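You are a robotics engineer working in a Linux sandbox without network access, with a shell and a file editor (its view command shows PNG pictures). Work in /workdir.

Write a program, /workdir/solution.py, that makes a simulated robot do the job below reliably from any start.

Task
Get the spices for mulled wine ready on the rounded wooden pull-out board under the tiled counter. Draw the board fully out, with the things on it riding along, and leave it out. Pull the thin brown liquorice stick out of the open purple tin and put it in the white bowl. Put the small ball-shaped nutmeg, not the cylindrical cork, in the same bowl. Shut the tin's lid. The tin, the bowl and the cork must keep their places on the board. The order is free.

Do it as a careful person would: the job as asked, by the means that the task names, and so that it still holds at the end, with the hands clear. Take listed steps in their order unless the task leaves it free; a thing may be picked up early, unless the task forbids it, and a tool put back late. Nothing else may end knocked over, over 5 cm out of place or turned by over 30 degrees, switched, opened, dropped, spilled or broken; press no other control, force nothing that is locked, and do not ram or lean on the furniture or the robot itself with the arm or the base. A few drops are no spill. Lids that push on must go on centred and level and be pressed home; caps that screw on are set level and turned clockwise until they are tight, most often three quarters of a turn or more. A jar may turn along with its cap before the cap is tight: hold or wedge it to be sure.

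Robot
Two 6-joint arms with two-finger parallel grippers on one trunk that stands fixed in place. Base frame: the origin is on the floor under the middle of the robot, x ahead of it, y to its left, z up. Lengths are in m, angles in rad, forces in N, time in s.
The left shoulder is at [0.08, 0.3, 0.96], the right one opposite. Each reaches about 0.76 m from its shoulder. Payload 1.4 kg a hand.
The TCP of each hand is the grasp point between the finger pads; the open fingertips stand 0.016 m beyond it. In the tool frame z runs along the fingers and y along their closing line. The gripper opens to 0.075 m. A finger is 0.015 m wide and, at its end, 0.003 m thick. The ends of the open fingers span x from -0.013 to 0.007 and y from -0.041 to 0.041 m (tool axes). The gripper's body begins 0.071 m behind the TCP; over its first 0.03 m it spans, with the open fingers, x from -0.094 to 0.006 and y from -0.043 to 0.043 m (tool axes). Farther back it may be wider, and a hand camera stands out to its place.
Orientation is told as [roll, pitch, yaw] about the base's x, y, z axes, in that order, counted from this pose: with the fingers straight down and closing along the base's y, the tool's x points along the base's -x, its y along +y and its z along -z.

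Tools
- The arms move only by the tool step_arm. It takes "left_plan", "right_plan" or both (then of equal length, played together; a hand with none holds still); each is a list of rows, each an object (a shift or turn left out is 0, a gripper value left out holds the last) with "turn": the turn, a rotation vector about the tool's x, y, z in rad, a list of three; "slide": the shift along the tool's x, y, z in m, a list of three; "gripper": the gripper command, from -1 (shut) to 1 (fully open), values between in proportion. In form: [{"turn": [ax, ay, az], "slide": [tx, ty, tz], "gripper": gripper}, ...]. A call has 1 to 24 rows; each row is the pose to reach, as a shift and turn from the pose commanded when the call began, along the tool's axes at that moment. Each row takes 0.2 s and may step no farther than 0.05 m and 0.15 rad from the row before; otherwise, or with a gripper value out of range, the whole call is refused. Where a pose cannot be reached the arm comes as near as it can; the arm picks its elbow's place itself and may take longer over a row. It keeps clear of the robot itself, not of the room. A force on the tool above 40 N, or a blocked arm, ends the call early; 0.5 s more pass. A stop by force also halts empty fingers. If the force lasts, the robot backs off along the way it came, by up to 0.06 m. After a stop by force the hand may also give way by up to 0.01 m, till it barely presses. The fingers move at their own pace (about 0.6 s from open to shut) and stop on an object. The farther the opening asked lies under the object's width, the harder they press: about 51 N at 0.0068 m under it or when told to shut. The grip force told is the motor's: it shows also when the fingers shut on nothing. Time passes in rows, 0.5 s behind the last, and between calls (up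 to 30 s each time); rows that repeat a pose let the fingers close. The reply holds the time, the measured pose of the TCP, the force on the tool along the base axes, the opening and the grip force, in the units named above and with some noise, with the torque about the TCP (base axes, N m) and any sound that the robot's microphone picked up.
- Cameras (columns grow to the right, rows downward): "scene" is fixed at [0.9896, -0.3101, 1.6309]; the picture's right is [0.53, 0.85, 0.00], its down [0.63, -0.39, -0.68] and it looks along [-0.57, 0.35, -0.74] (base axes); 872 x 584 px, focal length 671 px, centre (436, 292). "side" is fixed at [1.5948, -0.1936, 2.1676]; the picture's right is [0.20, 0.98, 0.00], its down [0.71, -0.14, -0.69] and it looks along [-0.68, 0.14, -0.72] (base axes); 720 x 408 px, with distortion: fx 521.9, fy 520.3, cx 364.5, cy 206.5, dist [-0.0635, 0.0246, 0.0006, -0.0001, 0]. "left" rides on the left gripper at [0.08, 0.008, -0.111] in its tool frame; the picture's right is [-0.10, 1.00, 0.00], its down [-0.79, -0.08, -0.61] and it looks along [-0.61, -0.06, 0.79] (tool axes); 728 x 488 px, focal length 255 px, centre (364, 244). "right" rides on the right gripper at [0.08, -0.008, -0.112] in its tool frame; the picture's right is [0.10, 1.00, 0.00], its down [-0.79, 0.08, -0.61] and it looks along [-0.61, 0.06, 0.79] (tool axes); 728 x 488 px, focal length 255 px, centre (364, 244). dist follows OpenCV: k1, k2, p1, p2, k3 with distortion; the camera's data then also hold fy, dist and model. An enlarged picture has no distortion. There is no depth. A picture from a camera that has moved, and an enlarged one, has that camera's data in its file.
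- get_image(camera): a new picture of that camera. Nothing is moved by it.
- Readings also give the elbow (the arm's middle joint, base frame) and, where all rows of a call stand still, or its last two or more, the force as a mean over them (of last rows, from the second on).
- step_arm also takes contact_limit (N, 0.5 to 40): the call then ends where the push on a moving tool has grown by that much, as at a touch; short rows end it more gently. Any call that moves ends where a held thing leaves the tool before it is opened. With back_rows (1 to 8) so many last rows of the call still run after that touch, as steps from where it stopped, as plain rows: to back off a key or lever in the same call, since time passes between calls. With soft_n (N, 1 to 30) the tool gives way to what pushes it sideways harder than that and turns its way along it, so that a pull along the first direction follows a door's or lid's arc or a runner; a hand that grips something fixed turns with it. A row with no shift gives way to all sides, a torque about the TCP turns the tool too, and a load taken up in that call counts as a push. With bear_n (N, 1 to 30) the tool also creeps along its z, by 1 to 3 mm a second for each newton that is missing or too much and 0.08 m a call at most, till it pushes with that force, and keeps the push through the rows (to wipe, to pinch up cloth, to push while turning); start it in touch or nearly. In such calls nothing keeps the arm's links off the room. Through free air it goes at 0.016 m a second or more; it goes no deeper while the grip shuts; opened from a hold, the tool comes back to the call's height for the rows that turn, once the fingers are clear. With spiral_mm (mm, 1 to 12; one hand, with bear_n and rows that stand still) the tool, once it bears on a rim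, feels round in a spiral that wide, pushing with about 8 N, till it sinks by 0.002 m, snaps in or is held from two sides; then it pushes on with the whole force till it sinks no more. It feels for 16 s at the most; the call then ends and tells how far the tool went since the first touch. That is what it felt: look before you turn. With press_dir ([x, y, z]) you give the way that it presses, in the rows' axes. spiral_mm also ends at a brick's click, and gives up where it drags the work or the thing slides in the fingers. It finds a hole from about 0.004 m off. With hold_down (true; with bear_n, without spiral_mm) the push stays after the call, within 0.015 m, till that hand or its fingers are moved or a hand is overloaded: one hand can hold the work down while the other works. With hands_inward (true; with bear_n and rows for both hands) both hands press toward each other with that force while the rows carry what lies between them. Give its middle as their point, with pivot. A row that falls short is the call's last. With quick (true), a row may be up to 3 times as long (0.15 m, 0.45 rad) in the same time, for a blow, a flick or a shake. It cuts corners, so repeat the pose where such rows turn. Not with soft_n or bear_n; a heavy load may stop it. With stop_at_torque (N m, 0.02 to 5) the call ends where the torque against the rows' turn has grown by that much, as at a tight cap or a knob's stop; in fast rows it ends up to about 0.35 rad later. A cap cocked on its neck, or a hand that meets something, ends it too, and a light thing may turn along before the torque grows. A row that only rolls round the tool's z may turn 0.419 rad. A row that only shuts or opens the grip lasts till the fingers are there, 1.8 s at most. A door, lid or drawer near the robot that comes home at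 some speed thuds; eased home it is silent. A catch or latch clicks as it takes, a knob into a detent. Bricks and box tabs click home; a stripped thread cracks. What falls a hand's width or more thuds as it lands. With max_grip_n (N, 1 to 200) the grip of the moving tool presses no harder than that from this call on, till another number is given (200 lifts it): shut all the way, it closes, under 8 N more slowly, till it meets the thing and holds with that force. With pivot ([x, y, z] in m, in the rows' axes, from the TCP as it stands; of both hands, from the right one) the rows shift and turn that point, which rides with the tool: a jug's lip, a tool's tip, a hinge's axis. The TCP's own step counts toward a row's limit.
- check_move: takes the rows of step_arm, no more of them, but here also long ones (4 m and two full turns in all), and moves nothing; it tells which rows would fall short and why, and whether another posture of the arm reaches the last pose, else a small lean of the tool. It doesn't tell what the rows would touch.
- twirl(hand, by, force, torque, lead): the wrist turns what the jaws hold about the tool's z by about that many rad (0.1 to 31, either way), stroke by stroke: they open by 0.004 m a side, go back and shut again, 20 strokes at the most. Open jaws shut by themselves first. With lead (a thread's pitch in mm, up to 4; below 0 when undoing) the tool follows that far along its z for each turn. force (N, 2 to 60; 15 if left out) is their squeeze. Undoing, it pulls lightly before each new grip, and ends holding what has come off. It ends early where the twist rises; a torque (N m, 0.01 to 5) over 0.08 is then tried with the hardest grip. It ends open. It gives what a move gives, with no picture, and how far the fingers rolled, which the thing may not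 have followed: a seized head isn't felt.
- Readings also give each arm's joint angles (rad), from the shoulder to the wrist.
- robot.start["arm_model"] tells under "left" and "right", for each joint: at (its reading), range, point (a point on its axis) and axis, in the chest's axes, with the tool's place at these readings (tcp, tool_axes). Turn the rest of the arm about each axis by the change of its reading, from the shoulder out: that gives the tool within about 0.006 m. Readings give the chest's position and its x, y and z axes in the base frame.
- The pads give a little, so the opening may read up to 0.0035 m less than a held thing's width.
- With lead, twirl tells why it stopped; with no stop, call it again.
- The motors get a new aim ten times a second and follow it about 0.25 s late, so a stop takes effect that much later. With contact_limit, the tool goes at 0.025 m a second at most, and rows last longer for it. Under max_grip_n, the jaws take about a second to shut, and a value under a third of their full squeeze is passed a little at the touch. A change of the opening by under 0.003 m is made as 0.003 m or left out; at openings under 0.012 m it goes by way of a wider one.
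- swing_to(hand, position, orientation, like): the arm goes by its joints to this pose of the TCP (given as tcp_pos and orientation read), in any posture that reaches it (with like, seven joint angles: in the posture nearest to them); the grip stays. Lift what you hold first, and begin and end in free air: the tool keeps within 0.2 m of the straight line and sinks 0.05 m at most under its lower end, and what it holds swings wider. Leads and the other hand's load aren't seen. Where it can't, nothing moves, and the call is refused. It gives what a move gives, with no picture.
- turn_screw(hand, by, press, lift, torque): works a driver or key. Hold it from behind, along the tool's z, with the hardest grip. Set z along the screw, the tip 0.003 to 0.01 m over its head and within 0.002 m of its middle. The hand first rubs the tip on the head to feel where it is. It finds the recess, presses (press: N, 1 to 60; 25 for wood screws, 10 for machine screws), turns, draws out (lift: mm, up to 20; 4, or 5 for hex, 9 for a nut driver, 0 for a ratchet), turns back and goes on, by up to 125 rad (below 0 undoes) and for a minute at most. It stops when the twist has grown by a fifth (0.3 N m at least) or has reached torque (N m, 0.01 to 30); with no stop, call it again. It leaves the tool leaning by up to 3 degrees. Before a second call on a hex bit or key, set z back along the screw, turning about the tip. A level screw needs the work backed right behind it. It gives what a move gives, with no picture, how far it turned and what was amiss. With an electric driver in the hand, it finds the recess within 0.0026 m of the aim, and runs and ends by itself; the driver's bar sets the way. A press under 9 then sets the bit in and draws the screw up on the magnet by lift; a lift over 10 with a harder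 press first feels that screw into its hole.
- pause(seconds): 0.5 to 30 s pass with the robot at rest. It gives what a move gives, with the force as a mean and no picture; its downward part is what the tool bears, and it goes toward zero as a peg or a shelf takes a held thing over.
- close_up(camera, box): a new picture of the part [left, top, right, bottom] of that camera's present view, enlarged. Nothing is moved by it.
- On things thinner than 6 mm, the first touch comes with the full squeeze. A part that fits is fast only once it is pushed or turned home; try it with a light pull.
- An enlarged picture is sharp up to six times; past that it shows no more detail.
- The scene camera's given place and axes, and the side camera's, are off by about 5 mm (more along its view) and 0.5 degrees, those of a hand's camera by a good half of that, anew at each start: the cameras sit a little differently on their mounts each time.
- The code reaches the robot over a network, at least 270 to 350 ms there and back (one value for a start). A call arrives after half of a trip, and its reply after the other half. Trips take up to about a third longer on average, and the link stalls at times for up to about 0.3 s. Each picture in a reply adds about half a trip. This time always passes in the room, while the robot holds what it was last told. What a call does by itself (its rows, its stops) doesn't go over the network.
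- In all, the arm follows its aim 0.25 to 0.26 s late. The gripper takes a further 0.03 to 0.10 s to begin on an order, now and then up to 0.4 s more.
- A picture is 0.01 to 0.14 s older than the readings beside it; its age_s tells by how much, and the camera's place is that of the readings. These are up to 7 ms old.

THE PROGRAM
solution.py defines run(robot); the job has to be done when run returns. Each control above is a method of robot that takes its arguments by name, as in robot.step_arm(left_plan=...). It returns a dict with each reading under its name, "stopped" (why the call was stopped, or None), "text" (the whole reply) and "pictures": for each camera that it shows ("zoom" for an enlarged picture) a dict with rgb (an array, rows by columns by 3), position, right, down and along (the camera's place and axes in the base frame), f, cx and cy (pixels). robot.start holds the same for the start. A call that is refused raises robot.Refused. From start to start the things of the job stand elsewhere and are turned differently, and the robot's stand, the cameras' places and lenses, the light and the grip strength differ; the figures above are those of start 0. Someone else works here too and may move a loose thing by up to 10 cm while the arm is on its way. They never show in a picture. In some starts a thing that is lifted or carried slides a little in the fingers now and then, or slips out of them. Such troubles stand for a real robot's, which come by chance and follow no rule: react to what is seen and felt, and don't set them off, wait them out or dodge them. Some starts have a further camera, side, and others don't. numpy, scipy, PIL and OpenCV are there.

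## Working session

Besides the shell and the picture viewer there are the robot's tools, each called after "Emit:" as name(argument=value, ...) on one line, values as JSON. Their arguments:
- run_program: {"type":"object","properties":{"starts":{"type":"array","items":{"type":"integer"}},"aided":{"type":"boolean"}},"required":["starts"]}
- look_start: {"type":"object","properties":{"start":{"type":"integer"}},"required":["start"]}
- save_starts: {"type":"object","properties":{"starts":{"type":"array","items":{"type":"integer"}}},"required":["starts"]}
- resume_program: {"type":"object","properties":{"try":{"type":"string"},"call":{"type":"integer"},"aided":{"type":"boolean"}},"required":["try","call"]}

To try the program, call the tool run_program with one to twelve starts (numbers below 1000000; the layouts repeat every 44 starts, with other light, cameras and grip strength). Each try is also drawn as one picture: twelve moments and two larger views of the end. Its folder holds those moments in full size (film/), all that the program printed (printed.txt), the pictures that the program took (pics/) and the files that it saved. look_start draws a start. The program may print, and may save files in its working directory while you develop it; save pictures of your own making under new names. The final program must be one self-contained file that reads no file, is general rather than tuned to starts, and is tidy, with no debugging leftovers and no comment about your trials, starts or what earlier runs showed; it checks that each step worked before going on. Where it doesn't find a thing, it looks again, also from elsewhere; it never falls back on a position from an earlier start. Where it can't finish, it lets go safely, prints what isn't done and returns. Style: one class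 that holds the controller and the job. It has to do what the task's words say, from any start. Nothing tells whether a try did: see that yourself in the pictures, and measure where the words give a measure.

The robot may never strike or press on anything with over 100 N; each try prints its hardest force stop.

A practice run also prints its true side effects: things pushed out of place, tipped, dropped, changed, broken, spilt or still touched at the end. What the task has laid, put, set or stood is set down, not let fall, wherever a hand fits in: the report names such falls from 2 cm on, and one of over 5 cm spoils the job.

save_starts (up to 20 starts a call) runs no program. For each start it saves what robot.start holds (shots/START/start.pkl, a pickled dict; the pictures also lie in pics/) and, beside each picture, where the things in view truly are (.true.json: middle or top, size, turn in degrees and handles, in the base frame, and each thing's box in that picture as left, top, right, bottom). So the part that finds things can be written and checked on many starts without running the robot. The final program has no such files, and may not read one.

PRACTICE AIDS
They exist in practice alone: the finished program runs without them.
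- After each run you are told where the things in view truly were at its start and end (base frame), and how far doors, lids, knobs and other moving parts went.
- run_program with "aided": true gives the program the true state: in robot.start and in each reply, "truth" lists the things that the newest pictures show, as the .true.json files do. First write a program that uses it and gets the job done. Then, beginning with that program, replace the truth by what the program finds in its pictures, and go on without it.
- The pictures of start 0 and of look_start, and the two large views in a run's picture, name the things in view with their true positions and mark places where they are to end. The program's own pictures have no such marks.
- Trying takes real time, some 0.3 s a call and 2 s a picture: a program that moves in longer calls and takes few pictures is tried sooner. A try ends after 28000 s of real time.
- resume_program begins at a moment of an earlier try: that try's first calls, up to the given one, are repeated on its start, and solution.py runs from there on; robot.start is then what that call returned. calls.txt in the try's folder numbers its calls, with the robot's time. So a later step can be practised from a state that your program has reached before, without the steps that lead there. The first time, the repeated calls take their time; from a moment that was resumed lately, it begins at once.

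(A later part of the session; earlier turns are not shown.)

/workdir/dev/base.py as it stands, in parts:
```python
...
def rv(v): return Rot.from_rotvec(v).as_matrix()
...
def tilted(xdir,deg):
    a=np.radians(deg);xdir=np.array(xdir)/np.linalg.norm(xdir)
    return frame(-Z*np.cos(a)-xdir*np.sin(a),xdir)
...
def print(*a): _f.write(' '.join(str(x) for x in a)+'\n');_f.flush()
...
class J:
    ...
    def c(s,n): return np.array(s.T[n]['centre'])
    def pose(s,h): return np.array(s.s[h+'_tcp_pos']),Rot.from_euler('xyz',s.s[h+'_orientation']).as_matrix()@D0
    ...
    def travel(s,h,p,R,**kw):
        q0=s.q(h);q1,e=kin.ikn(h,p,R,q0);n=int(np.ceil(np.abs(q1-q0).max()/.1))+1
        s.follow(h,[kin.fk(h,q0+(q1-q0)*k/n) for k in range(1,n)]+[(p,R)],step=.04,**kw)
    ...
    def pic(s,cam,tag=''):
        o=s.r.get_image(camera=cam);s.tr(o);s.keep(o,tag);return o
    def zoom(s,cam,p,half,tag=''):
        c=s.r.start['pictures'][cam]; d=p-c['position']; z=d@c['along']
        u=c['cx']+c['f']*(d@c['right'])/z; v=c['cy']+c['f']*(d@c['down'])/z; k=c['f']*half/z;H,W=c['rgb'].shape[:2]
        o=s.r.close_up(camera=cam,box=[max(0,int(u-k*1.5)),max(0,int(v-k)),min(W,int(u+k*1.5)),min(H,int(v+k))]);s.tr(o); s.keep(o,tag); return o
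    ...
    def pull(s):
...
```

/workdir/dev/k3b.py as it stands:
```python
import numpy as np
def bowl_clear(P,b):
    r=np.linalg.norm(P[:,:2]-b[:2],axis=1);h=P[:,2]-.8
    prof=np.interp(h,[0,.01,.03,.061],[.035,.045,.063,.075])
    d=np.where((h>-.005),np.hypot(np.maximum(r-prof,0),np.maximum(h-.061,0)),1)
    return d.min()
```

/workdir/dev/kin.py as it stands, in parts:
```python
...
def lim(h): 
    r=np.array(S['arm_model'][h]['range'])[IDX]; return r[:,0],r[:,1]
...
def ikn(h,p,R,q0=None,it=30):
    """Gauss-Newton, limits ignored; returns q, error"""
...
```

View /workdir/dev/a.png

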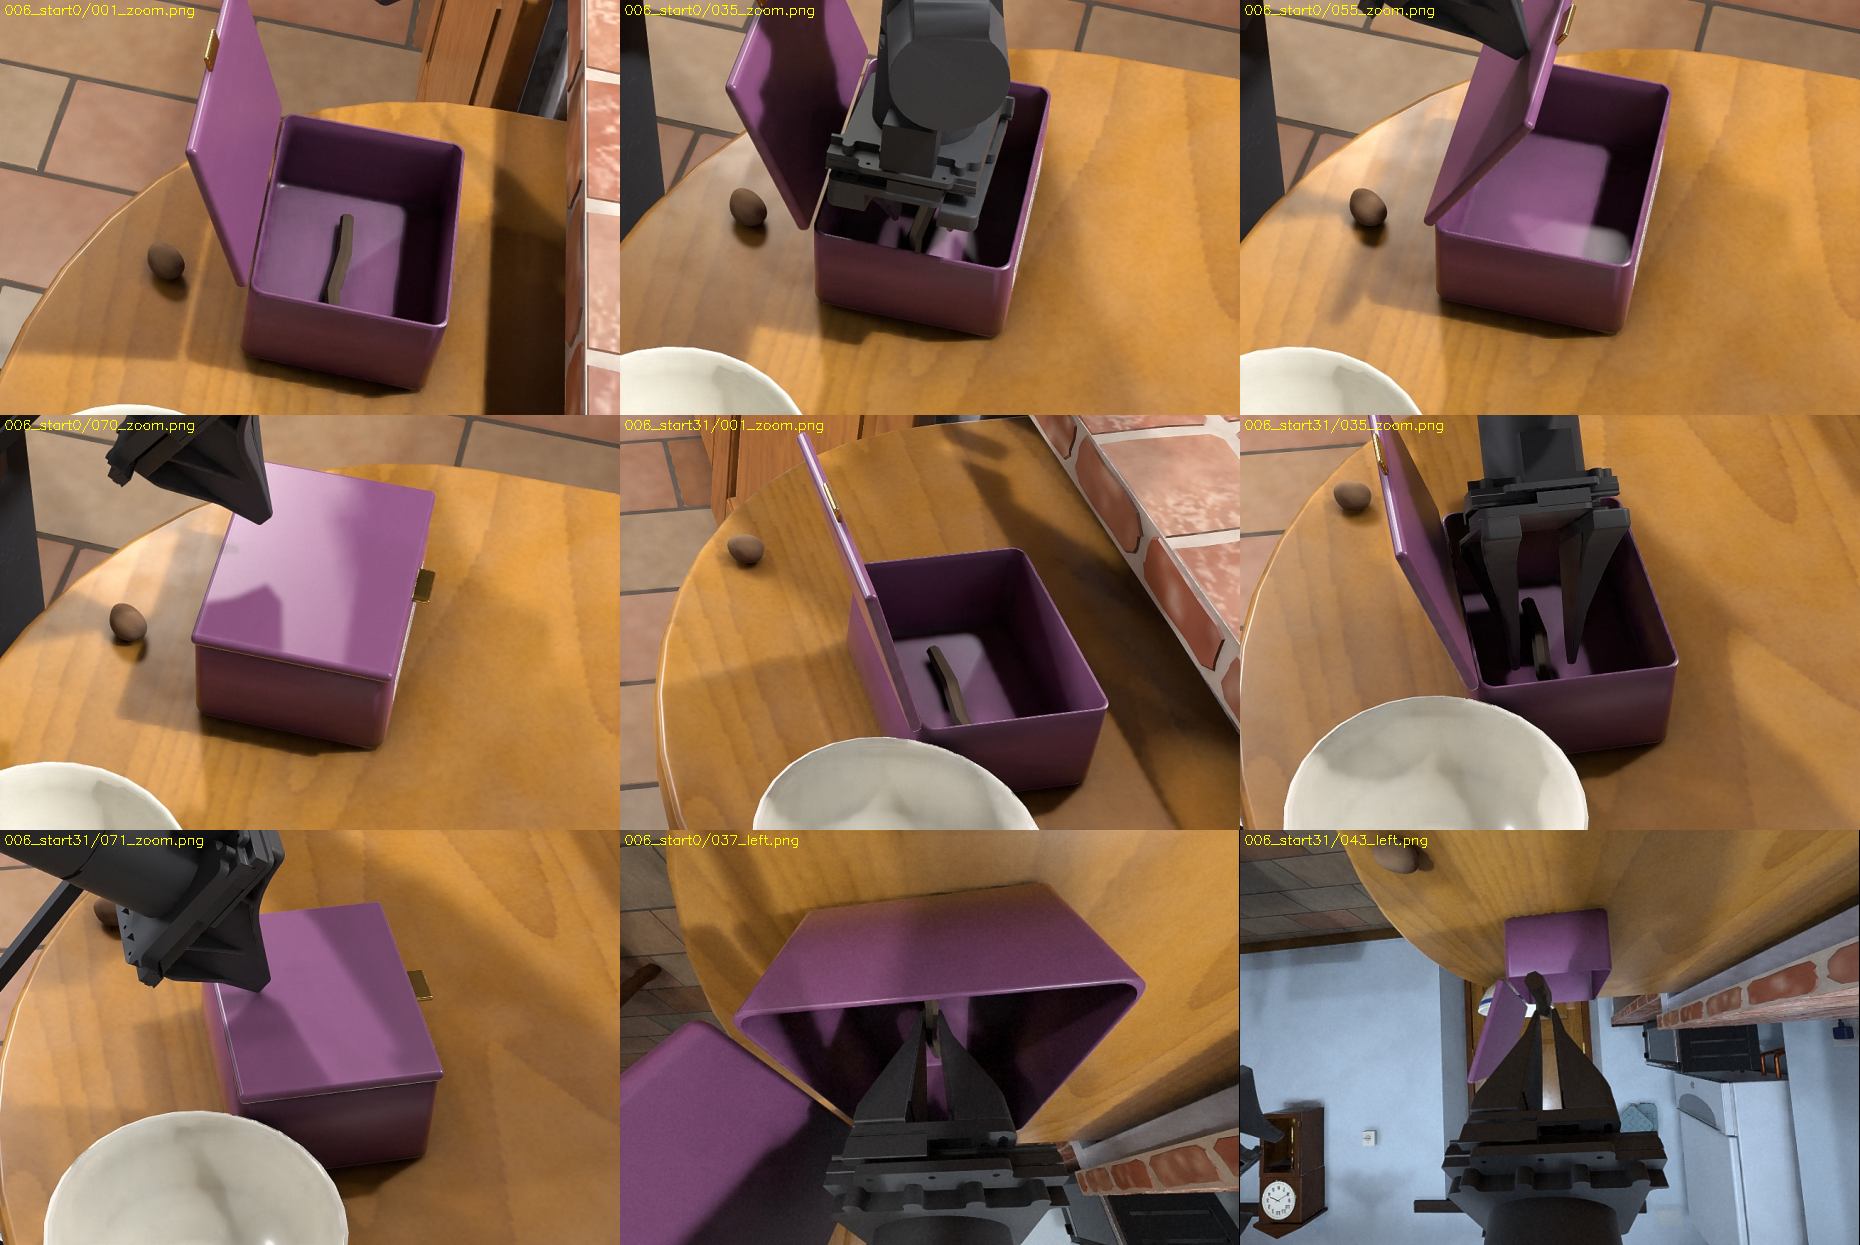

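```bash
cd /workdir/dev; cat > ../solution.py <<'E'
import sys; sys.path.insert(0,'/workdir/dev')
from base import *
def run(robot):
    j=J(robot)
    j.zoom('scene',j.c('sweet tin')+[-.02,-.02,.04],.12,'tin')
    j.pull()
    t=j.c('sweet tin');t[2]=.8;h='right'
    lo,hi=kin.lim(h)
    def view(h,p,R):
        q,e=kin.ikn(h,p,R);lo,hi=kin.lim(h)
        if e>1e-3 or (q<lo).any() or (q>hi).any() or q[2]<.6: print('skip');return
        j.travel(h,p,R,g=-.2);j.pic(h,'view')
    p,R=j.pose(h);j.travel(h,p+[0,0,.16],tilted(U,60))
    for du,dv,z,tv,yaw in [(.18,.02,.16,55,0),(.16,0,.1,35,0),(.16,0,.06,35,20),(.17,0,.06,45,-20),(.2,.06,.13,45,30),(.2,.0,.14,70,0),(.18,-.05,.12,30,-30),(.16,0,.1,35,0)]:
        view(h,t+du*U+dv*V+z*Z,tilted(rv([0,0,np.radians(yaw)])@U,tv))
    j.travel('right',np.array([.3,-.33,.95]),tilted([-1,0,0],35))
    j.zoom('scene',j.c('sweet tin')+[-.02,-.02,.04],.12,'tin')
    j.zoom('scene',j.c('sweet tin')+.08*U+.1*V,.25,'board')
    h='left'
    for du,dv,z,tv,yaw in [(0,-.14,.14,25,0),(0,-.12,.14,45,0),(-.02,-.1,.12,35,15),(0,-.1,.12,35,-15),(0,-.06,.1,20,0),(0,-.06,.1,40,0),(0,-.03,.085,45,0),(0,-.14,.14,25,0)]:
        view(h,t+du*U+dv*V+z*Z,tilted(rv([0,0,np.radians(yaw)])@-V,tv))
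E
```

```text
(no output)
```

Emit:
run_program(starts=[2,4,9,10,15,24], aided=true)

```text
start 2: the program ran to its end; ended at 84 s after 53 calls; force stops 0; side effects: none; picture: runs/007_start2/film.png
truly, at the start (base frame, m): pull-out board middle [0.799, 0.215, 0.786], slid to 0.05 (shut 0.0, open 0.2); liquorice root middle [0.537, 0.191, 0.809], turned -45.0 degrees; soup bowl middle [0.6, -0.006, 0.83], turned -34.0 degrees; nutmeg middle [0.463, 0.105, 0.809], turned 59.0 degrees; sweet tin lid middle [0.486, 0.14, 0.918], turned to 110.0 degrees (shut 0.0, open 110.0); sweet tin middle [0.541, 0.194, 0.832], turned 135.0 degrees; cork middle [0.732, 0.032, 0.821], turned -45.0 degrees
truly, at the end (base frame, m): pull-out board middle [0.799, 0.215, 0.786], slid to 0.05 (shut 0.0, open 0.2); liquorice root middle [0.537, 0.191, 0.809], turned -45.0 degrees; soup bowl middle [0.6, -0.006, 0.83], turned -34.0 degrees; nutmeg middle [0.463, 0.105, 0.809], turned 59.0 degrees; sweet tin lid middle [0.486, 0.14, 0.918], turned to 110.0 degrees (shut 0.0, open 110.0); sweet tin middle [0.541, 0.194, 0.832], turned 135.0 degrees; cork middle [0.732, 0.032, 0.821], turned -45.0 degrees
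truly, parts that move: pull-out board slides from 0 (shut) to 200 (open) mm: 50 at the start, 50 to 50 on the way, 50 at the end; sweet tin lid turns from 0 (shut) to 110 (open) degrees: 110 at the start, 110 to 110 on the way, 110 at the end

start 4: the program ran to its end; ended at 77 s after 47 calls; force stops 0; side effects: none; picture: runs/007_start4/film.png
truly, at the start (base frame, m): pull-out board middle [0.834, 0.179, 0.786], slid to 0.05 (shut 0.0, open 0.2); liquorice root middle [0.658, 0.071, 0.809], turned -45.0 degrees; soup bowl middle [0.697, -0.088, 0.83], turned -45.0 degrees; nutmeg middle [0.525, 0.083, 0.809], turned 130.0 degrees; sweet tin lid middle [0.606, 0.019, 0.918], turned to 110.0 degrees (shut 0.0, open 110.0); sweet tin middle [0.661, 0.074, 0.832], turned 135.0 degrees
truly, at the end (base frame, m): pull-out board middle [0.728, 0.073, 0.786], slid to 0.2 (shut 0.0, open 0.2); liquorice root middle [0.539, -0.023, 0.809], turned -44.0 degrees; soup bowl middle [0.59, -0.194, 0.83], turned -45.0 degrees; nutmeg middle [0.419, -0.023, 0.809], turned 130.0 degrees; sweet tin lid middle [0.487, -0.074, 0.918], turned to 110.0 degrees (shut 0.0, open 110.0); sweet tin middle [0.541, -0.018, 0.832], turned 136.0 degrees; cork middle [0.746, -0.194, 0.821], turned -45.0 degrees
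truly, parts that move: pull-out board slides from 0 (shut) to 200 (open) mm: 50 at the start, 50 to 200 on the way, 200 at the end; sweet tin lid turns from 0 (shut) to 110 (open) degrees: 110 at the start, 110 to 110 on the way, 110 at the end

start 9: the program ran to its end; ended at 88 s after 53 calls; force stops 0; side effects: none; picture: runs/007_start9/film.png
truly, at the start (base frame, m): pull-out board middle [0.834, 0.179, 0.786], slid to 0.05 (shut 0.0, open 0.2); liquorice root middle [0.569, 0.159, 0.809], turned -45.0 degrees; soup bowl middle [0.641, -0.048, 0.83], turned 41.0 degrees; nutmeg middle [0.535, 0.078, 0.809], turned -46.0 degrees; sweet tin lid middle [0.518, 0.108, 0.918], turned to 110.0 degrees (shut 0.0, open 110.0); sweet tin middle [0.573, 0.163, 0.832], turned 135.0 degrees
truly, at the end (base frame, m): pull-out board middle [0.834, 0.179, 0.786], slid to 0.05 (shut 0.0, open 0.2); liquorice root middle [0.569, 0.159, 0.809], turned -45.0 degrees; soup bowl middle [0.641, -0.048, 0.83], turned 41.0 degrees; nutmeg middle [0.535, 0.078, 0.809], turned -46.0 degrees; sweet tin lid middle [0.518, 0.108, 0.918], turned to 110.0 degrees (shut 0.0, open 110.0); sweet tin middle [0.573, 0.163, 0.832], turned 135.0 degrees; cork middle [0.764, 0.0, 0.821], turned -45.0 degrees
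truly, parts that move: pull-out board slides from 0 (shut) to 200 (open) mm: 50 at the start, 50 to 50 on the way, 50 at the end; sweet tin lid turns from 0 (shut) to 110 (open) degrees: 110 at the start, 110 to 110 on the way, 110 at the end

start 10: the program ran to its end; ended at 86 s after 53 calls; force stops 0; side effects: none; picture: runs/007_start10/film.png
truly, at the start (base frame, m): pull-out board middle [0.834, 0.109, 0.786], slid to 0.05 (shut 0.0, open 0.2); liquorice root middle [0.593, 0.065, 0.809], turned -45.0 degrees; soup bowl middle [0.657, -0.131, 0.83], turned 122.0 degrees; nutmeg middle [0.491, 0.026, 0.809], turned 95.0 degrees; sweet tin lid middle [0.541, 0.014, 0.918], turned to 110.0 degrees (shut 0.0, open 110.0); sweet tin middle [0.596, 0.069, 0.832], turned 135.0 degrees; cork middle [0.787, -0.094, 0.821], turned -45.0 degrees
truly, at the end (base frame, m): pull-out board middle [0.834, 0.109, 0.786], slid to 0.05 (shut 0.0, open 0.2); liquorice root middle [0.593, 0.065, 0.809], turned -45.0 degrees; soup bowl middle [0.657, -0.131, 0.83], turned 122.0 degrees; nutmeg middle [0.491, 0.026, 0.809], turned 95.0 degrees; sweet tin lid middle [0.541, 0.014, 0.918], turned to 110.0 degrees (shut 0.0, open 110.0); sweet tin middle [0.596, 0.069, 0.832], turned 135.0 degrees; cork middle [0.787, -0.094, 0.821], turned -45.0 degrees
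truly, parts that move: pull-out board slides from 0 (shut) to 200 (open) mm: 50 at the start, 50 to 50 on the way, 50 at the end; sweet tin lid turns from 0 (shut) to 110 (open) degrees: 110 at the start, 110 to 110 on the way, 110 at the end

start 15: the program ran to its end; ended at 87 s after 53 calls; force stops 0; side effects: none; picture: runs/007_start15/film.png
truly, at the start (base frame, m): pull-out board middle [0.799, 0.215, 0.786], slid to 0.05 (shut 0.0, open 0.2); liquorice root middle [0.553, 0.129, 0.809], turned -45.0 degrees; soup bowl middle [0.592, -0.03, 0.83], turned -45.0 degrees; nutmeg middle [0.448, 0.123, 0.809], turned 109.0 degrees; sweet tin lid middle [0.502, 0.077, 0.918], turned to 110.0 degrees (shut 0.0, open 110.0); sweet tin middle [0.556, 0.132, 0.832], turned 135.0 degrees; cork middle [0.747, -0.03, 0.821], turned -45.0 degrees
truly, at the end (base frame, m): pull-out board middle [0.799, 0.215, 0.786], slid to 0.05 (shut 0.0, open 0.2); liquorice root middle [0.553, 0.129, 0.809], turned -45.0 degrees; soup bowl middle [0.592, -0.03, 0.83], turned -45.0 degrees; nutmeg middle [0.448, 0.123, 0.809], turned 109.0 degrees; sweet tin lid middle [0.502, 0.077, 0.918], turned to 110.0 degrees (shut 0.0, open 110.0); sweet tin middle [0.556, 0.132, 0.832], turned 135.0 degrees; cork middle [0.747, -0.03, 0.821], turned -45.0 degrees
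truly, parts that move: pull-out board slides from 0 (shut) to 200 (open) mm: 50 at the start, 50 to 50 on the way, 50 at the end; sweet tin lid turns from 0 (shut) to 110 (open) degrees: 110 at the start, 110 to 110 on the way, 110 at the end

start 24: the program ran to its end; ended at 85 s after 53 calls; force stops 0; side effects: none; picture: runs/007_start24/film.png
truly, at the start (base frame, m): pull-out board middle [0.834, 0.179, 0.786], slid to 0.05 (shut 0.0, open 0.2); liquorice root middle [0.59, 0.139, 0.809], turned -45.0 degrees; soup bowl middle [0.658, -0.054, 0.83], turned 37.0 degrees; nutmeg middle [0.534, 0.082, 0.809], turned -97.0 degrees; sweet tin lid middle [0.538, 0.087, 0.918], turned to 110.0 degrees (shut 0.0, open 110.0); sweet tin middle [0.593, 0.142, 0.832], turned 135.0 degrees
truly, at the end (base frame, m): pull-out board middle [0.834, 0.179, 0.786], slid to 0.05 (shut 0.0, open 0.2); liquorice root middle [0.562, 0.125, 0.809], turned -42.0 degrees; soup bowl middle [0.658, -0.054, 0.83], turned 37.0 degrees; nutmeg middle [0.534, 0.082, 0.809], turned -97.0 degrees; sweet tin lid middle [0.538, 0.088, 0.918], turned to 110.0 degrees (shut 0.0, open 110.0); sweet tin middle [0.592, 0.143, 0.832], turned 135.0 degrees; cork middle [0.784, -0.021, 0.821], turned -45.0 degrees
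truly, parts that move: pull-out board slides from 0 (shut) to 200 (open) mm: 50 at the start, 50 to 50 on the way, 50 at the end; sweet tin lid turns from 0 (shut) to 110 (open) degrees: 110 at the start, 110 to 110 on the way, 110 at the end
```

```bash
cd /workdir; for s in 2 9 15 24; do grep -v '^    err' runs/007_start$s/log.txt | head -8 | sed 's/ M \[[^]]*\]//; s/lid 110.*//' | cut -c1-220; done; python3 - <<'E'
import pickle,glob
for f in sorted(glob.glob('/workdir/runs/007_start24/o*.pkl')):
    o=pickle.load(open(f,'rb'));print(f[-7:-4],list(o['pictures'])[0],o['last']['time_s'],o['T']['liquorice root']['centre'],o['T']['sweet tin']['centre'],o['last']['left_tcp_pos'],o['last']['right_tcp_pos'])
E
```

```text
edge grip (np.float64(0.0498955447101059), 0, 30, -20)
 right t 5.5 p [0.6758, -0.1821, 0.7993] F [-0.7, 0.0, 1.0] w 0.0749 0.0 [] board 0.05 
 right t 6.7 p [0.6576, -0.1807, 0.7897] F [-11.0, 0.4, 7.7] w 0.0749 0.0 [] board 0.05 
 right t 7.7 p [0.6567, -0.1823, 0.786] F [-5.8, 0.2, 3.9] w 0.0749 0.1 [] board 0.05 
 right t 9.3 p [0.6589, -0.1774, 0.7866] F [1.2, 0.0, -1.6] w 0.0749 0.1 ['stopped in row 2 (right hand): the force on the tool changed by as much as was asked; the commanded pose now l'] board 0.05 
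grip right t 11.2 p [0.6583, -0.1774, 0.7851] F [2.2, -0.4, -0.5] w 0.0 46.1 [] board 0.05 
 right t 14.4 p [0.5617, -0.2708, 0.7775] F [3.0, 0.3, -4.4] w 0.0 46.8 [] board 0.05 
 right t 15.7 p [0.5533, -0.2793, 0.7773] F [3.7, -1.0, -4.2] w 0.0 46.2 [] board 0.05 
edge grip (0.049, 0, 30, -30)
 right t 5.5 p [0.7009, -0.2154, 0.7939] F [-11.1, 1.8, 7.2] w 0.075 0.0 [] board 0.05 
 right t 6.6 p [0.6916, -0.2157, 0.7872] F [-8.2, 0.8, 6.0] w 0.075 0.0 [] board 0.05 
 right t 7.7 p [0.6923, -0.2179, 0.7905] F [-2.3, 0.5, 2.3] w 0.075 0.1 [] board 0.05 
 right t 9.3 p [0.6943, -0.2149, 0.7899] F [3.0, -0.6, -1.9] w 0.075 0.1 ['stopped in row 2 (right hand): the force on the tool changed by as much as was asked; the commanded pose now l'] board 0.05 
grip right t 10.7 p [0.6943, -0.2153, 0.7897] F [4.4, -1.0, -2.2] w 0.0 42.7 [] board 0.05 
 right t 14.1 p [0.5985, -0.3085, 0.7803] F [5.1, -1.7, -6.2] w 0.0 42.7 [] board 0.05 
 right t 15.4 p [0.5886, -0.3152, 0.7798] F [4.2, -0.8, -4.9] w 0.0 42.7 [] board 0.05 
edge grip (np.float64(0.0498955447101059), 0, 30, -20)
 right t 5.5 p [0.6763, -0.1824, 0.7997] F [-10.1, 1.6, 6.2] w 0.0749 0.1 [] board 0.05 
 right t 6.8 p [0.6599, -0.1811, 0.7917] F [-9.4, 1.3, 7.0] w 0.0749 0.0 [] board 0.05 
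 right t 7.8 p [0.6569, -0.1812, 0.7874] F [-0.5, 1.1, 1.5] w 0.0749 0.1 [] board 0.05 
 right t 9.5 p [0.6571, -0.1776, 0.7861] F [-0.2, 0.1, -0.8] w 0.0749 0.2 ['stopped in row 2 (right hand): the force on the tool changed by as much as was asked; the commanded pose now l'] board 0.05 
grip right t 11.1 p [0.6567, -0.1776, 0.7849] F [-0.4, -0.2, -0.3] w 0.0 45.8 [] board 0.05 
 right t 14.4 p [0.5605, -0.2717, 0.7789] F [5.5, -1.4, -4.9] w 0.0 46.1 [] board 0.05 
 right t 15.6 p [0.5528, -0.2802, 0.7791] F [4.9, -0.9, -6.9] w 0.0 46.8 [] board 0.05 
edge grip (0.049, 0, 30, -30)
 right t 5.6 p [0.7018, -0.2163, 0.793] F [-12.3, 2.1, 7.0] w 0.0751 0.0 [] board 0.05 
 right t 6.7 p [0.6929, -0.217, 0.7891] F [-3.0, 0.8, 2.6] w 0.0751 0.0 [] board 0.05 
 right t 7.7 p [0.6912, -0.2176, 0.7877] F [-7.3, 1.8, 4.6] w 0.0751 0.0 [] board 0.05 
 right t 9.3 p [0.6934, -0.2141, 0.7897] F [1.0, 0.2, -0.7] w 0.0751 0.2 ['stopped in row 2 (right hand): the force on the tool changed by as much as was asked; the commanded pose now l'] board 0.05 
grip right t 10.7 p [0.6929, -0.214, 0.7883] F [-1.2, 0.0, 1.4] w 0.0 43.0 [] board 0.05 
 right t 14.0 p [0.5964, -0.3083, 0.7793] F [4.6, -0.8, -3.5] w 0.0 43.4 [] board 0.05 
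 right t 15.2 p [0.5875, -0.3165, 0.7798] F [5.2, -1.3, -6.2] w 0.0 42.6 [] board 0.05 
000 zoom 0.0 [0.59, 0.139, 0.809] [0.593, 0.142, 0.832] [0.3987, 0.2995, 0.8854] [0.397, -0.2994, 0.8841]
001 right 36.0 [0.59, 0.139, 0.809] [0.593, 0.142, 0.832] [0.3987, 0.2995, 0.8854] [0.4821, 0.0004, 0.9538]
002 right 38.6 [0.59, 0.139, 0.809] [0.593, 0.142, 0.832] [0.3987, 0.2994, 0.8854] [0.4804, 0.0282, 0.9079]
003 right 40.9 [0.59, 0.139, 0.809] [0.593, 0.142, 0.832] [0.3987, 0.2994, 0.8854] [0.4783, 0.0315, 0.8624]
004 right 43.9 [0.59, 0.139, 0.809] [0.593, 0.142, 0.832] [0.3987, 0.2994, 0.8854] [0.4742, 0.0195, 0.8486]
005 right 47.5 [0.59, 0.139, 0.809] [0.593, 0.142, 0.832] [0.3987, 0.2995, 0.8854] [0.4914, -0.0409, 0.9268]
006 right 51.5 [0.59, 0.139, 0.809] [0.593, 0.142, 0.832] [0.3986, 0.2995, 0.8854] [0.4524, -0.0021, 0.945]
007 right 55.9 [0.59, 0.139, 0.809] [0.593, 0.142, 0.832] [0.3986, 0.2995, 0.8854] [0.4298, 0.0501, 0.928]
008 right 58.9 [0.59, 0.139, 0.809] [0.593, 0.142, 0.832] [0.3986, 0.2994, 0.8854] [0.4791, 0.0316, 0.9015]
009 zoom 63.3 [0.59, 0.139, 0.809] [0.593, 0.142, 0.832] [0.3986, 0.2994, 0.8854] [0.308, -0.3302, 0.9499]
010 zoom 63.3 [0.59, 0.139, 0.809] [0.593, 0.142, 0.832] [0.3986, 0.2994, 0.8854] [0.308, -0.3302, 0.9499]
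011 left 66.8 [0.59, 0.139, 0.809] [0.593, 0.142, 0.832] [0.4915, 0.244, 0.9378] [0.3061, -0.3313, 0.9485]
012 left 69.3 [0.59, 0.139, 0.809] [0.593, 0.142, 0.832] [0.512, 0.2231, 0.9395] [0.306, -0.3313, 0.9484]
013 left 71.5 [0.59, 0.139, 0.809] [0.593, 0.142, 0.832] [0.5338, 0.2283, 0.9264] [0.3059, -0.3313, 0.9483]
014 left 74.3 [0.59, 0.139, 0.809] [0.593, 0.142, 0.832] [0.5227, 0.2115, 0.9192] [0.3059, -0.3312, 0.9482]
015 left 76.9 [0.59, 0.139, 0.809] [0.593, 0.142, 0.832] [0.552, 0.1849, 0.9005] [0.3058, -0.3313, 0.9482]
016 left 79.6 [0.563, 0.124, 0.809] [0.593, 0.142, 0.832] [0.5498, 0.1834, 0.8912] [0.3057, -0.3312, 0.9481]
017 left 81.6 [0.563, 0.124, 0.809] [0.593, 0.142, 0.832] [0.5747, 0.1661, 0.9006] [0.3057, -0.3312, 0.948]
018 left 84.6 [0.562, 0.125, 0.809] [0.592, 0.143, 0.832] [0.4913, 0.2376, 0.9246] [0.3056, -0.3313, 0.948]
```

View /workdir/runs/007_start9/film.png

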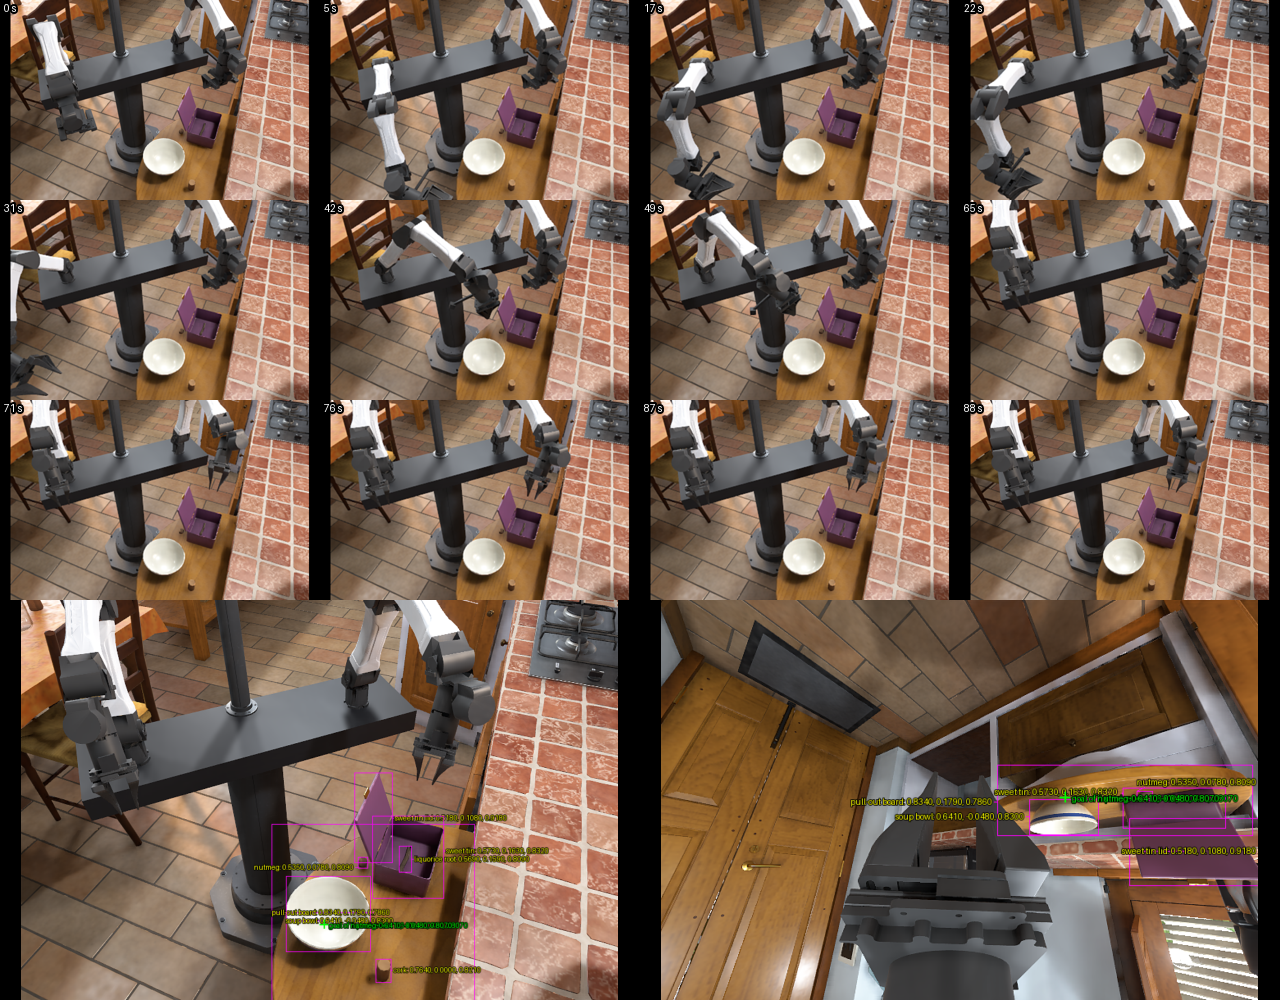

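```bash
cd /workdir; ls; ls dev; ls runs; wc -l dev/*.py; cat dev/base.py; cat dev/kin.py
```

```text
dev
pics
runs
shots
solution.py
start0
__pycache__
a.png
b.png
base.py
fit.py
g1.py
g2.py
k1.py
k2.py
k3.py
k3b.py
kin.py
m0.png
m1.png
mont.py
p1.py
p2.py
tab.py
tab2.py
v.py
002_start1
004_start0
005_start0
005_start22
005_start4
006_start0
006_start31
007_start10
007_start15
007_start2
007_start24
007_start4
007_start9
   93 dev/base.py
   92 dev/fit.py
   24 dev/g1.py
   12 dev/g2.py
   11 dev/k1.py
   54 dev/k2.py
   26 dev/k3.py
    6 dev/k3b.py
   55 dev/kin.py
   13 dev/mont.py
   15 dev/p1.py
   10 dev/p2.py
   13 dev/tab.py
   12 dev/tab2.py
    9 dev/v.py
  445 total
import numpy as np, pickle, cv2, os, time
from scipy.spatial.transform import Rotation as Rot
np.set_printoptions(precision=4,suppress=True,linewidth=200)
D0=np.diag([-1.,1,-1])
U=np.array([-1,-1,0])/2**.5; V=np.array([1,-1,0])/2**.5; Z=np.array([0,0,1.])
IDX=[0,1,3,4,5,6]
def rv(v): return Rot.from_rotvec(v).as_matrix()
def lg(R): return Rot.from_matrix(R).as_rotvec()
def frame(z,x):
    z=np.array(z,float);z/=np.linalg.norm(z);x=np.array(x,float);x-=z*(x@z);x/=np.linalg.norm(x)
    return np.stack([x,np.cross(z,x),z],1)
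def tilted(xdir,deg):
    a=np.radians(deg);xdir=np.array(xdir)/np.linalg.norm(xdir)
    return frame(-Z*np.cos(a)-xdir*np.sin(a),xdir)
import kin,fit
_f=open('log.txt','w')
def print(*a): _f.write(' '.join(str(x) for x in a)+'\n');_f.flush()
from k2 import hand
from k3b import bowl_clear
class J:
    def __init__(s,r):
        s.r=r; s.s=r.start; s.n=0; s.T={}; s.tr(r.start)
    def tr(s,o):
        for t in o.get('truth',[]): s.T[t['name']]=t
    def c(s,n): return np.array(s.T[n]['centre'])
    def pose(s,h): return np.array(s.s[h+'_tcp_pos']),Rot.from_euler('xyz',s.s[h+'_orientation']).as_matrix()@D0
    def q(s,h): return np.array(s.s[h+'_joint angles'])[IDX]
    def step(s,h,rows,tag='',**kw):
        s.s=s.r.step_arm(**{h+'_plan':rows},**kw); s.tr(s.s)
        extra=[l for l in s.s['text'].split('\n') if not l.startswith(('left_','right_','time_s','chest','right joints','left joints'))]
        print(tag,h,'t',s.s['time_s'],'p',s.s[h+'_tcp_pos'],'F',s.s[h+'_force'],'M',s.s[h+'_torque'],'w',s.s[h+'_gripper_width'],s.s[h+'_grasp_force'],[e[:110] for e in extra if not e.startswith('stops so')],'board',s.T['pull-out board']['now'],'lid',s.T['sweet tin lid']['now'],'tin',s.T['sweet tin']['centre'])
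    def follow(s,h,path,g=None,step=.03,turn=.12,tag='',**kw):
        dense=[s.pose(h)]
        for p,R in path:
            p0,R0=dense[-1];w=lg(R0.T@R);n=int(max(1,np.ceil(np.linalg.norm(p-p0)/step),np.ceil(np.linalg.norm(w)/turn)))
            dense+=[(p0+(p-p0)*k/n,R0@rv(w*k/n)) for k in range(1,n+1)]
        for i in range(0,len(dense)-1,20):
            p0,R0=dense[i]
            rows=[dict(slide=list(R0.T@(p-p0)),turn=list(lg(R0.T@R))) for p,R in dense[i+1:i+21]]
            if g is not None:
                for r in rows:r['gripper']=g
            s.step(h,rows,tag,**kw)
            if s.s['stopped']:break
        p1,R1=s.pose(h);print('    err',p1-path[-1][0],lg(R1@path[-1][1].T))
    def go(s,h,p,R,**kw): s.follow(h,[(p,R)],**kw)
    def travel(s,h,p,R,**kw):
        q0=s.q(h);q1,e=kin.ikn(h,p,R,q0);n=int(np.ceil(np.abs(q1-q0).max()/.1))+1
        s.follow(h,[kin.fk(h,q0+(q1-q0)*k/n) for k in range(1,n)]+[(p,R)],step=.04,**kw)
    def grip(s,h,w,**kw): s.step(h,[dict(gripper=2*w/.075-1)],'grip',**kw)
    def pic(s,cam,tag=''):
        o=s.r.get_image(camera=cam);s.tr(o);s.keep(o,tag);return o
    def zoom(s,cam,p,half,tag=''):
        c=s.r.start['pictures'][cam]; d=p-c['position']; z=d@c['along']
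        u=c['cx']+c['f']*(d@c['right'])/z; v=c['cy']+c['f']*(d@c['down'])/z; k=c['f']*half/z;H,W=c['rgb'].shape[:2]
        o=s.r.close_up(camera=cam,box=[max(0,int(u-k*1.5)),max(0,int(v-k)),min(W,int(u+k*1.5)),min(H,int(v+k))]);s.tr(o); s.keep(o,tag); return o
    def keep(s,o,tag):
        o=dict(o); o['last']={k:v for k,v in s.s.items() if k!='pictures'};o['T']=dict(s.T);o['tag']=tag
        pickle.dump(o,open(f'o{s.n:03d}.pkl','wb')); s.n+=1
    def edge_grip(s):
        h=np.array(s.T['pull-out board']['handles'][0]);c=h-.312*U;b=s.c('soup bowl');H=hand(.07);lo,hi=kin.lim('right');res=[]
        for tilt in (0,6,12):
          for phi in range(-10,46,5):
            e=np.cos(np.radians(phi))*U+np.sin(np.radians(phi))*V
            for dl in (-30,-20,-10,0,10,20):
                a=np.radians(45+phi+dl);t=np.radians(tilt);z=np.array([np.cos(a)*np.cos(t),np.sin(a)*np.cos(t),-np.sin(t)]);R=frame(z,np.cross(Z,z))
                p=c+e*(.312-.022);cl=bowl_clear(H@R.T+p,b)
                if cl<.02:continue
                q=np.array([0,1.3,1.7,-1.4,.8,1.57]);m=9
                for pp in (p+.07*e,p,p+.165*U,p+.15*U+.05*e):
                    q,er=kin.ikn('right',pp,R,q,12);m=min(m,(q-lo).min(),(hi-q).min(),q[2]-.6,-1 if er>1e-3 else 9)
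                    if m<0:break
                if m>0.02:res.append((min(m,.12)*.1+min(cl,.04)-tilt*.0008-abs(dl)*.0001,tilt,phi,dl,p,R,e))
        best=max(res,key=lambda r:r[0]);print('edge grip',best[:4]);return best[4:]

    def fix(s,h,ang=110,tag='fix'):
        o=s.pic(h,tag);p,R=s.pose(h);x0=getattr(s,'x'+h,np.zeros(6))
        x,sc=fit.hand_fit(o['pictures'][h],p,R,s.s[h+'_gripper_width'],s.c('sweet tin'),np.radians(ang),x0)
        print('fix',h,(x[:3]*1000).round(1),np.degrees(x[3:]).round(1),round(sc,2))
        if sc>.5:setattr(s,'x'+h,x)
    def rd(s,h,p,R):
        x=getattr(s,'x'+h,np.zeros(6));return p-x[:3],rv(x[3:]).T@R
    def pull(s):
        h='right';p,R,e=s.edge_grip()
        s.travel(h,p+.07*e,R); s.go(h,p+.07*e,R)
        s.go(h,p,R,step=.01,contact_limit=10)
        s.grip(h,0)
        p0,R0=s.pose(h);s.go(h,p0+.135*U,R0,step=.012)
        for k in range(6):
            p0,R0=s.pose(h);s.go(h,p0+.012*U,R0,step=.006)
            if s.s['stopped'] or (s.pose(h)[0]-p0)@U<.006:break
        p0,R0=s.pose(h);s.go(h,p0-.008*U,R0)
        s.grip(h,.075)
        p0,R0=s.pose(h);s.go(h,p0+.06*e,R0)
import pickle,numpy as np
from scipy.spatial.transform import Rotation as Rot
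from scipy.optimize import least_squares
np.set_printoptions(precision=3,suppress=True,linewidth=200)
S=pickle.load(open('/workdir/shots/0/start.pkl','rb'))
CH=np.array([0,0,.96])
D0=np.diag([-1.,1,-1])
def rv(v): return Rot.from_rotvec(v).as_matrix()
IDX=[0,1,3,4,5,6]
def fk(h,q,M=None,pts=False):
    m=(M or S['arm_model'])[h]
    R=np.eye(3);t=np.zeros(3);P=[]
    for k,i in enumerate(IDX):
        p=np.array(m['point'][i]);a=np.array(m['axis'][i]);a=a/np.linalg.norm(a)
        P.append(R@p+t+CH)
        r=rv(a*(q[k]-m['at'][i]))
        t=t+R@(p-r@p);R=R@r
    A=np.array(m['tool_axes']).T
    out=(R@np.array(m['tcp'])+t+CH,R@A)
    return out+(np.array(P),) if pts else out
def lim(h): 
    r=np.array(S['arm_model'][h]['range'])[IDX]; return r[:,0],r[:,1]
def ik(h,p,R,q0=None):
    lo,hi=lim(h)
    if q0 is None:q0=np.array(S['arm_model'][h]['at'])[IDX]
    def f(q):
        pp,RR=fk(h,q); return np.r_[pp-p,0.2*Rot.from_matrix(R.T@RR).as_rotvec()]
    s=least_squares(f,np.clip(q0,lo+1e-4,hi-1e-4),bounds=(lo,hi))
    return s.x,np.linalg.norm(s.fun),np.minimum(s.x-lo,hi-s.x).min()
def frame(z,x):
    z=np.array(z,float);z/=np.linalg.norm(z);x=np.array(x,float);x-=z*(x@z);x/=np.linalg.norm(x)
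    return np.stack([x,np.cross(z,x),z],1)
U=np.array([-1,-1,0])/2**.5; V=np.array([1,-1,0])/2**.5; Z=np.array([0,0,1.])
import json,glob
def truth(s):
    T={}
    for f in sorted(glob.glob(f'/workdir/shots/{s}/pics/*.true.json')):
        for t in json.load(open(f))['things']: T[t['name']]=t
    return T
def ikn(h,p,R,q0=None,it=30):
    """Gauss-Newton, limits ignored; returns q, error"""
    q=np.array(S['arm_model'][h]['at'])[IDX] if q0 is None else q0.copy()
    m=S['arm_model'][h]
    for _ in range(it):
        Rr=np.eye(3);t=np.zeros(3);P=[];A=[]
        for k,i in enumerate(IDX):
            pp=np.array(m['point'][i]);a=np.array(m['axis'][i]);a=a/np.linalg.norm(a)
            P.append(Rr@pp+t+CH);A.append(Rr@a)
            r=rv(a*(q[k]-m['at'][i]));t=t+Rr@(pp-r@pp);Rr=Rr@r
        tp=Rr@np.array(m['tcp'])+t+CH;TR=Rr@np.array(m['tool_axes']).T
        e=np.r_[p-tp,.2*Rot.from_matrix(R@TR.T).as_rotvec()]
        if np.linalg.norm(e)<1e-4:break
        A=np.array(A);J=np.vstack([np.cross(A,tp-np.array(P)).T,.2*A.T])
        d=np.linalg.solve(J.T@J+1e-4*np.eye(6),J.T@e);q+=d*min(1,.5/abs(d).max())
    return q,np.linalg.norm(e)
```

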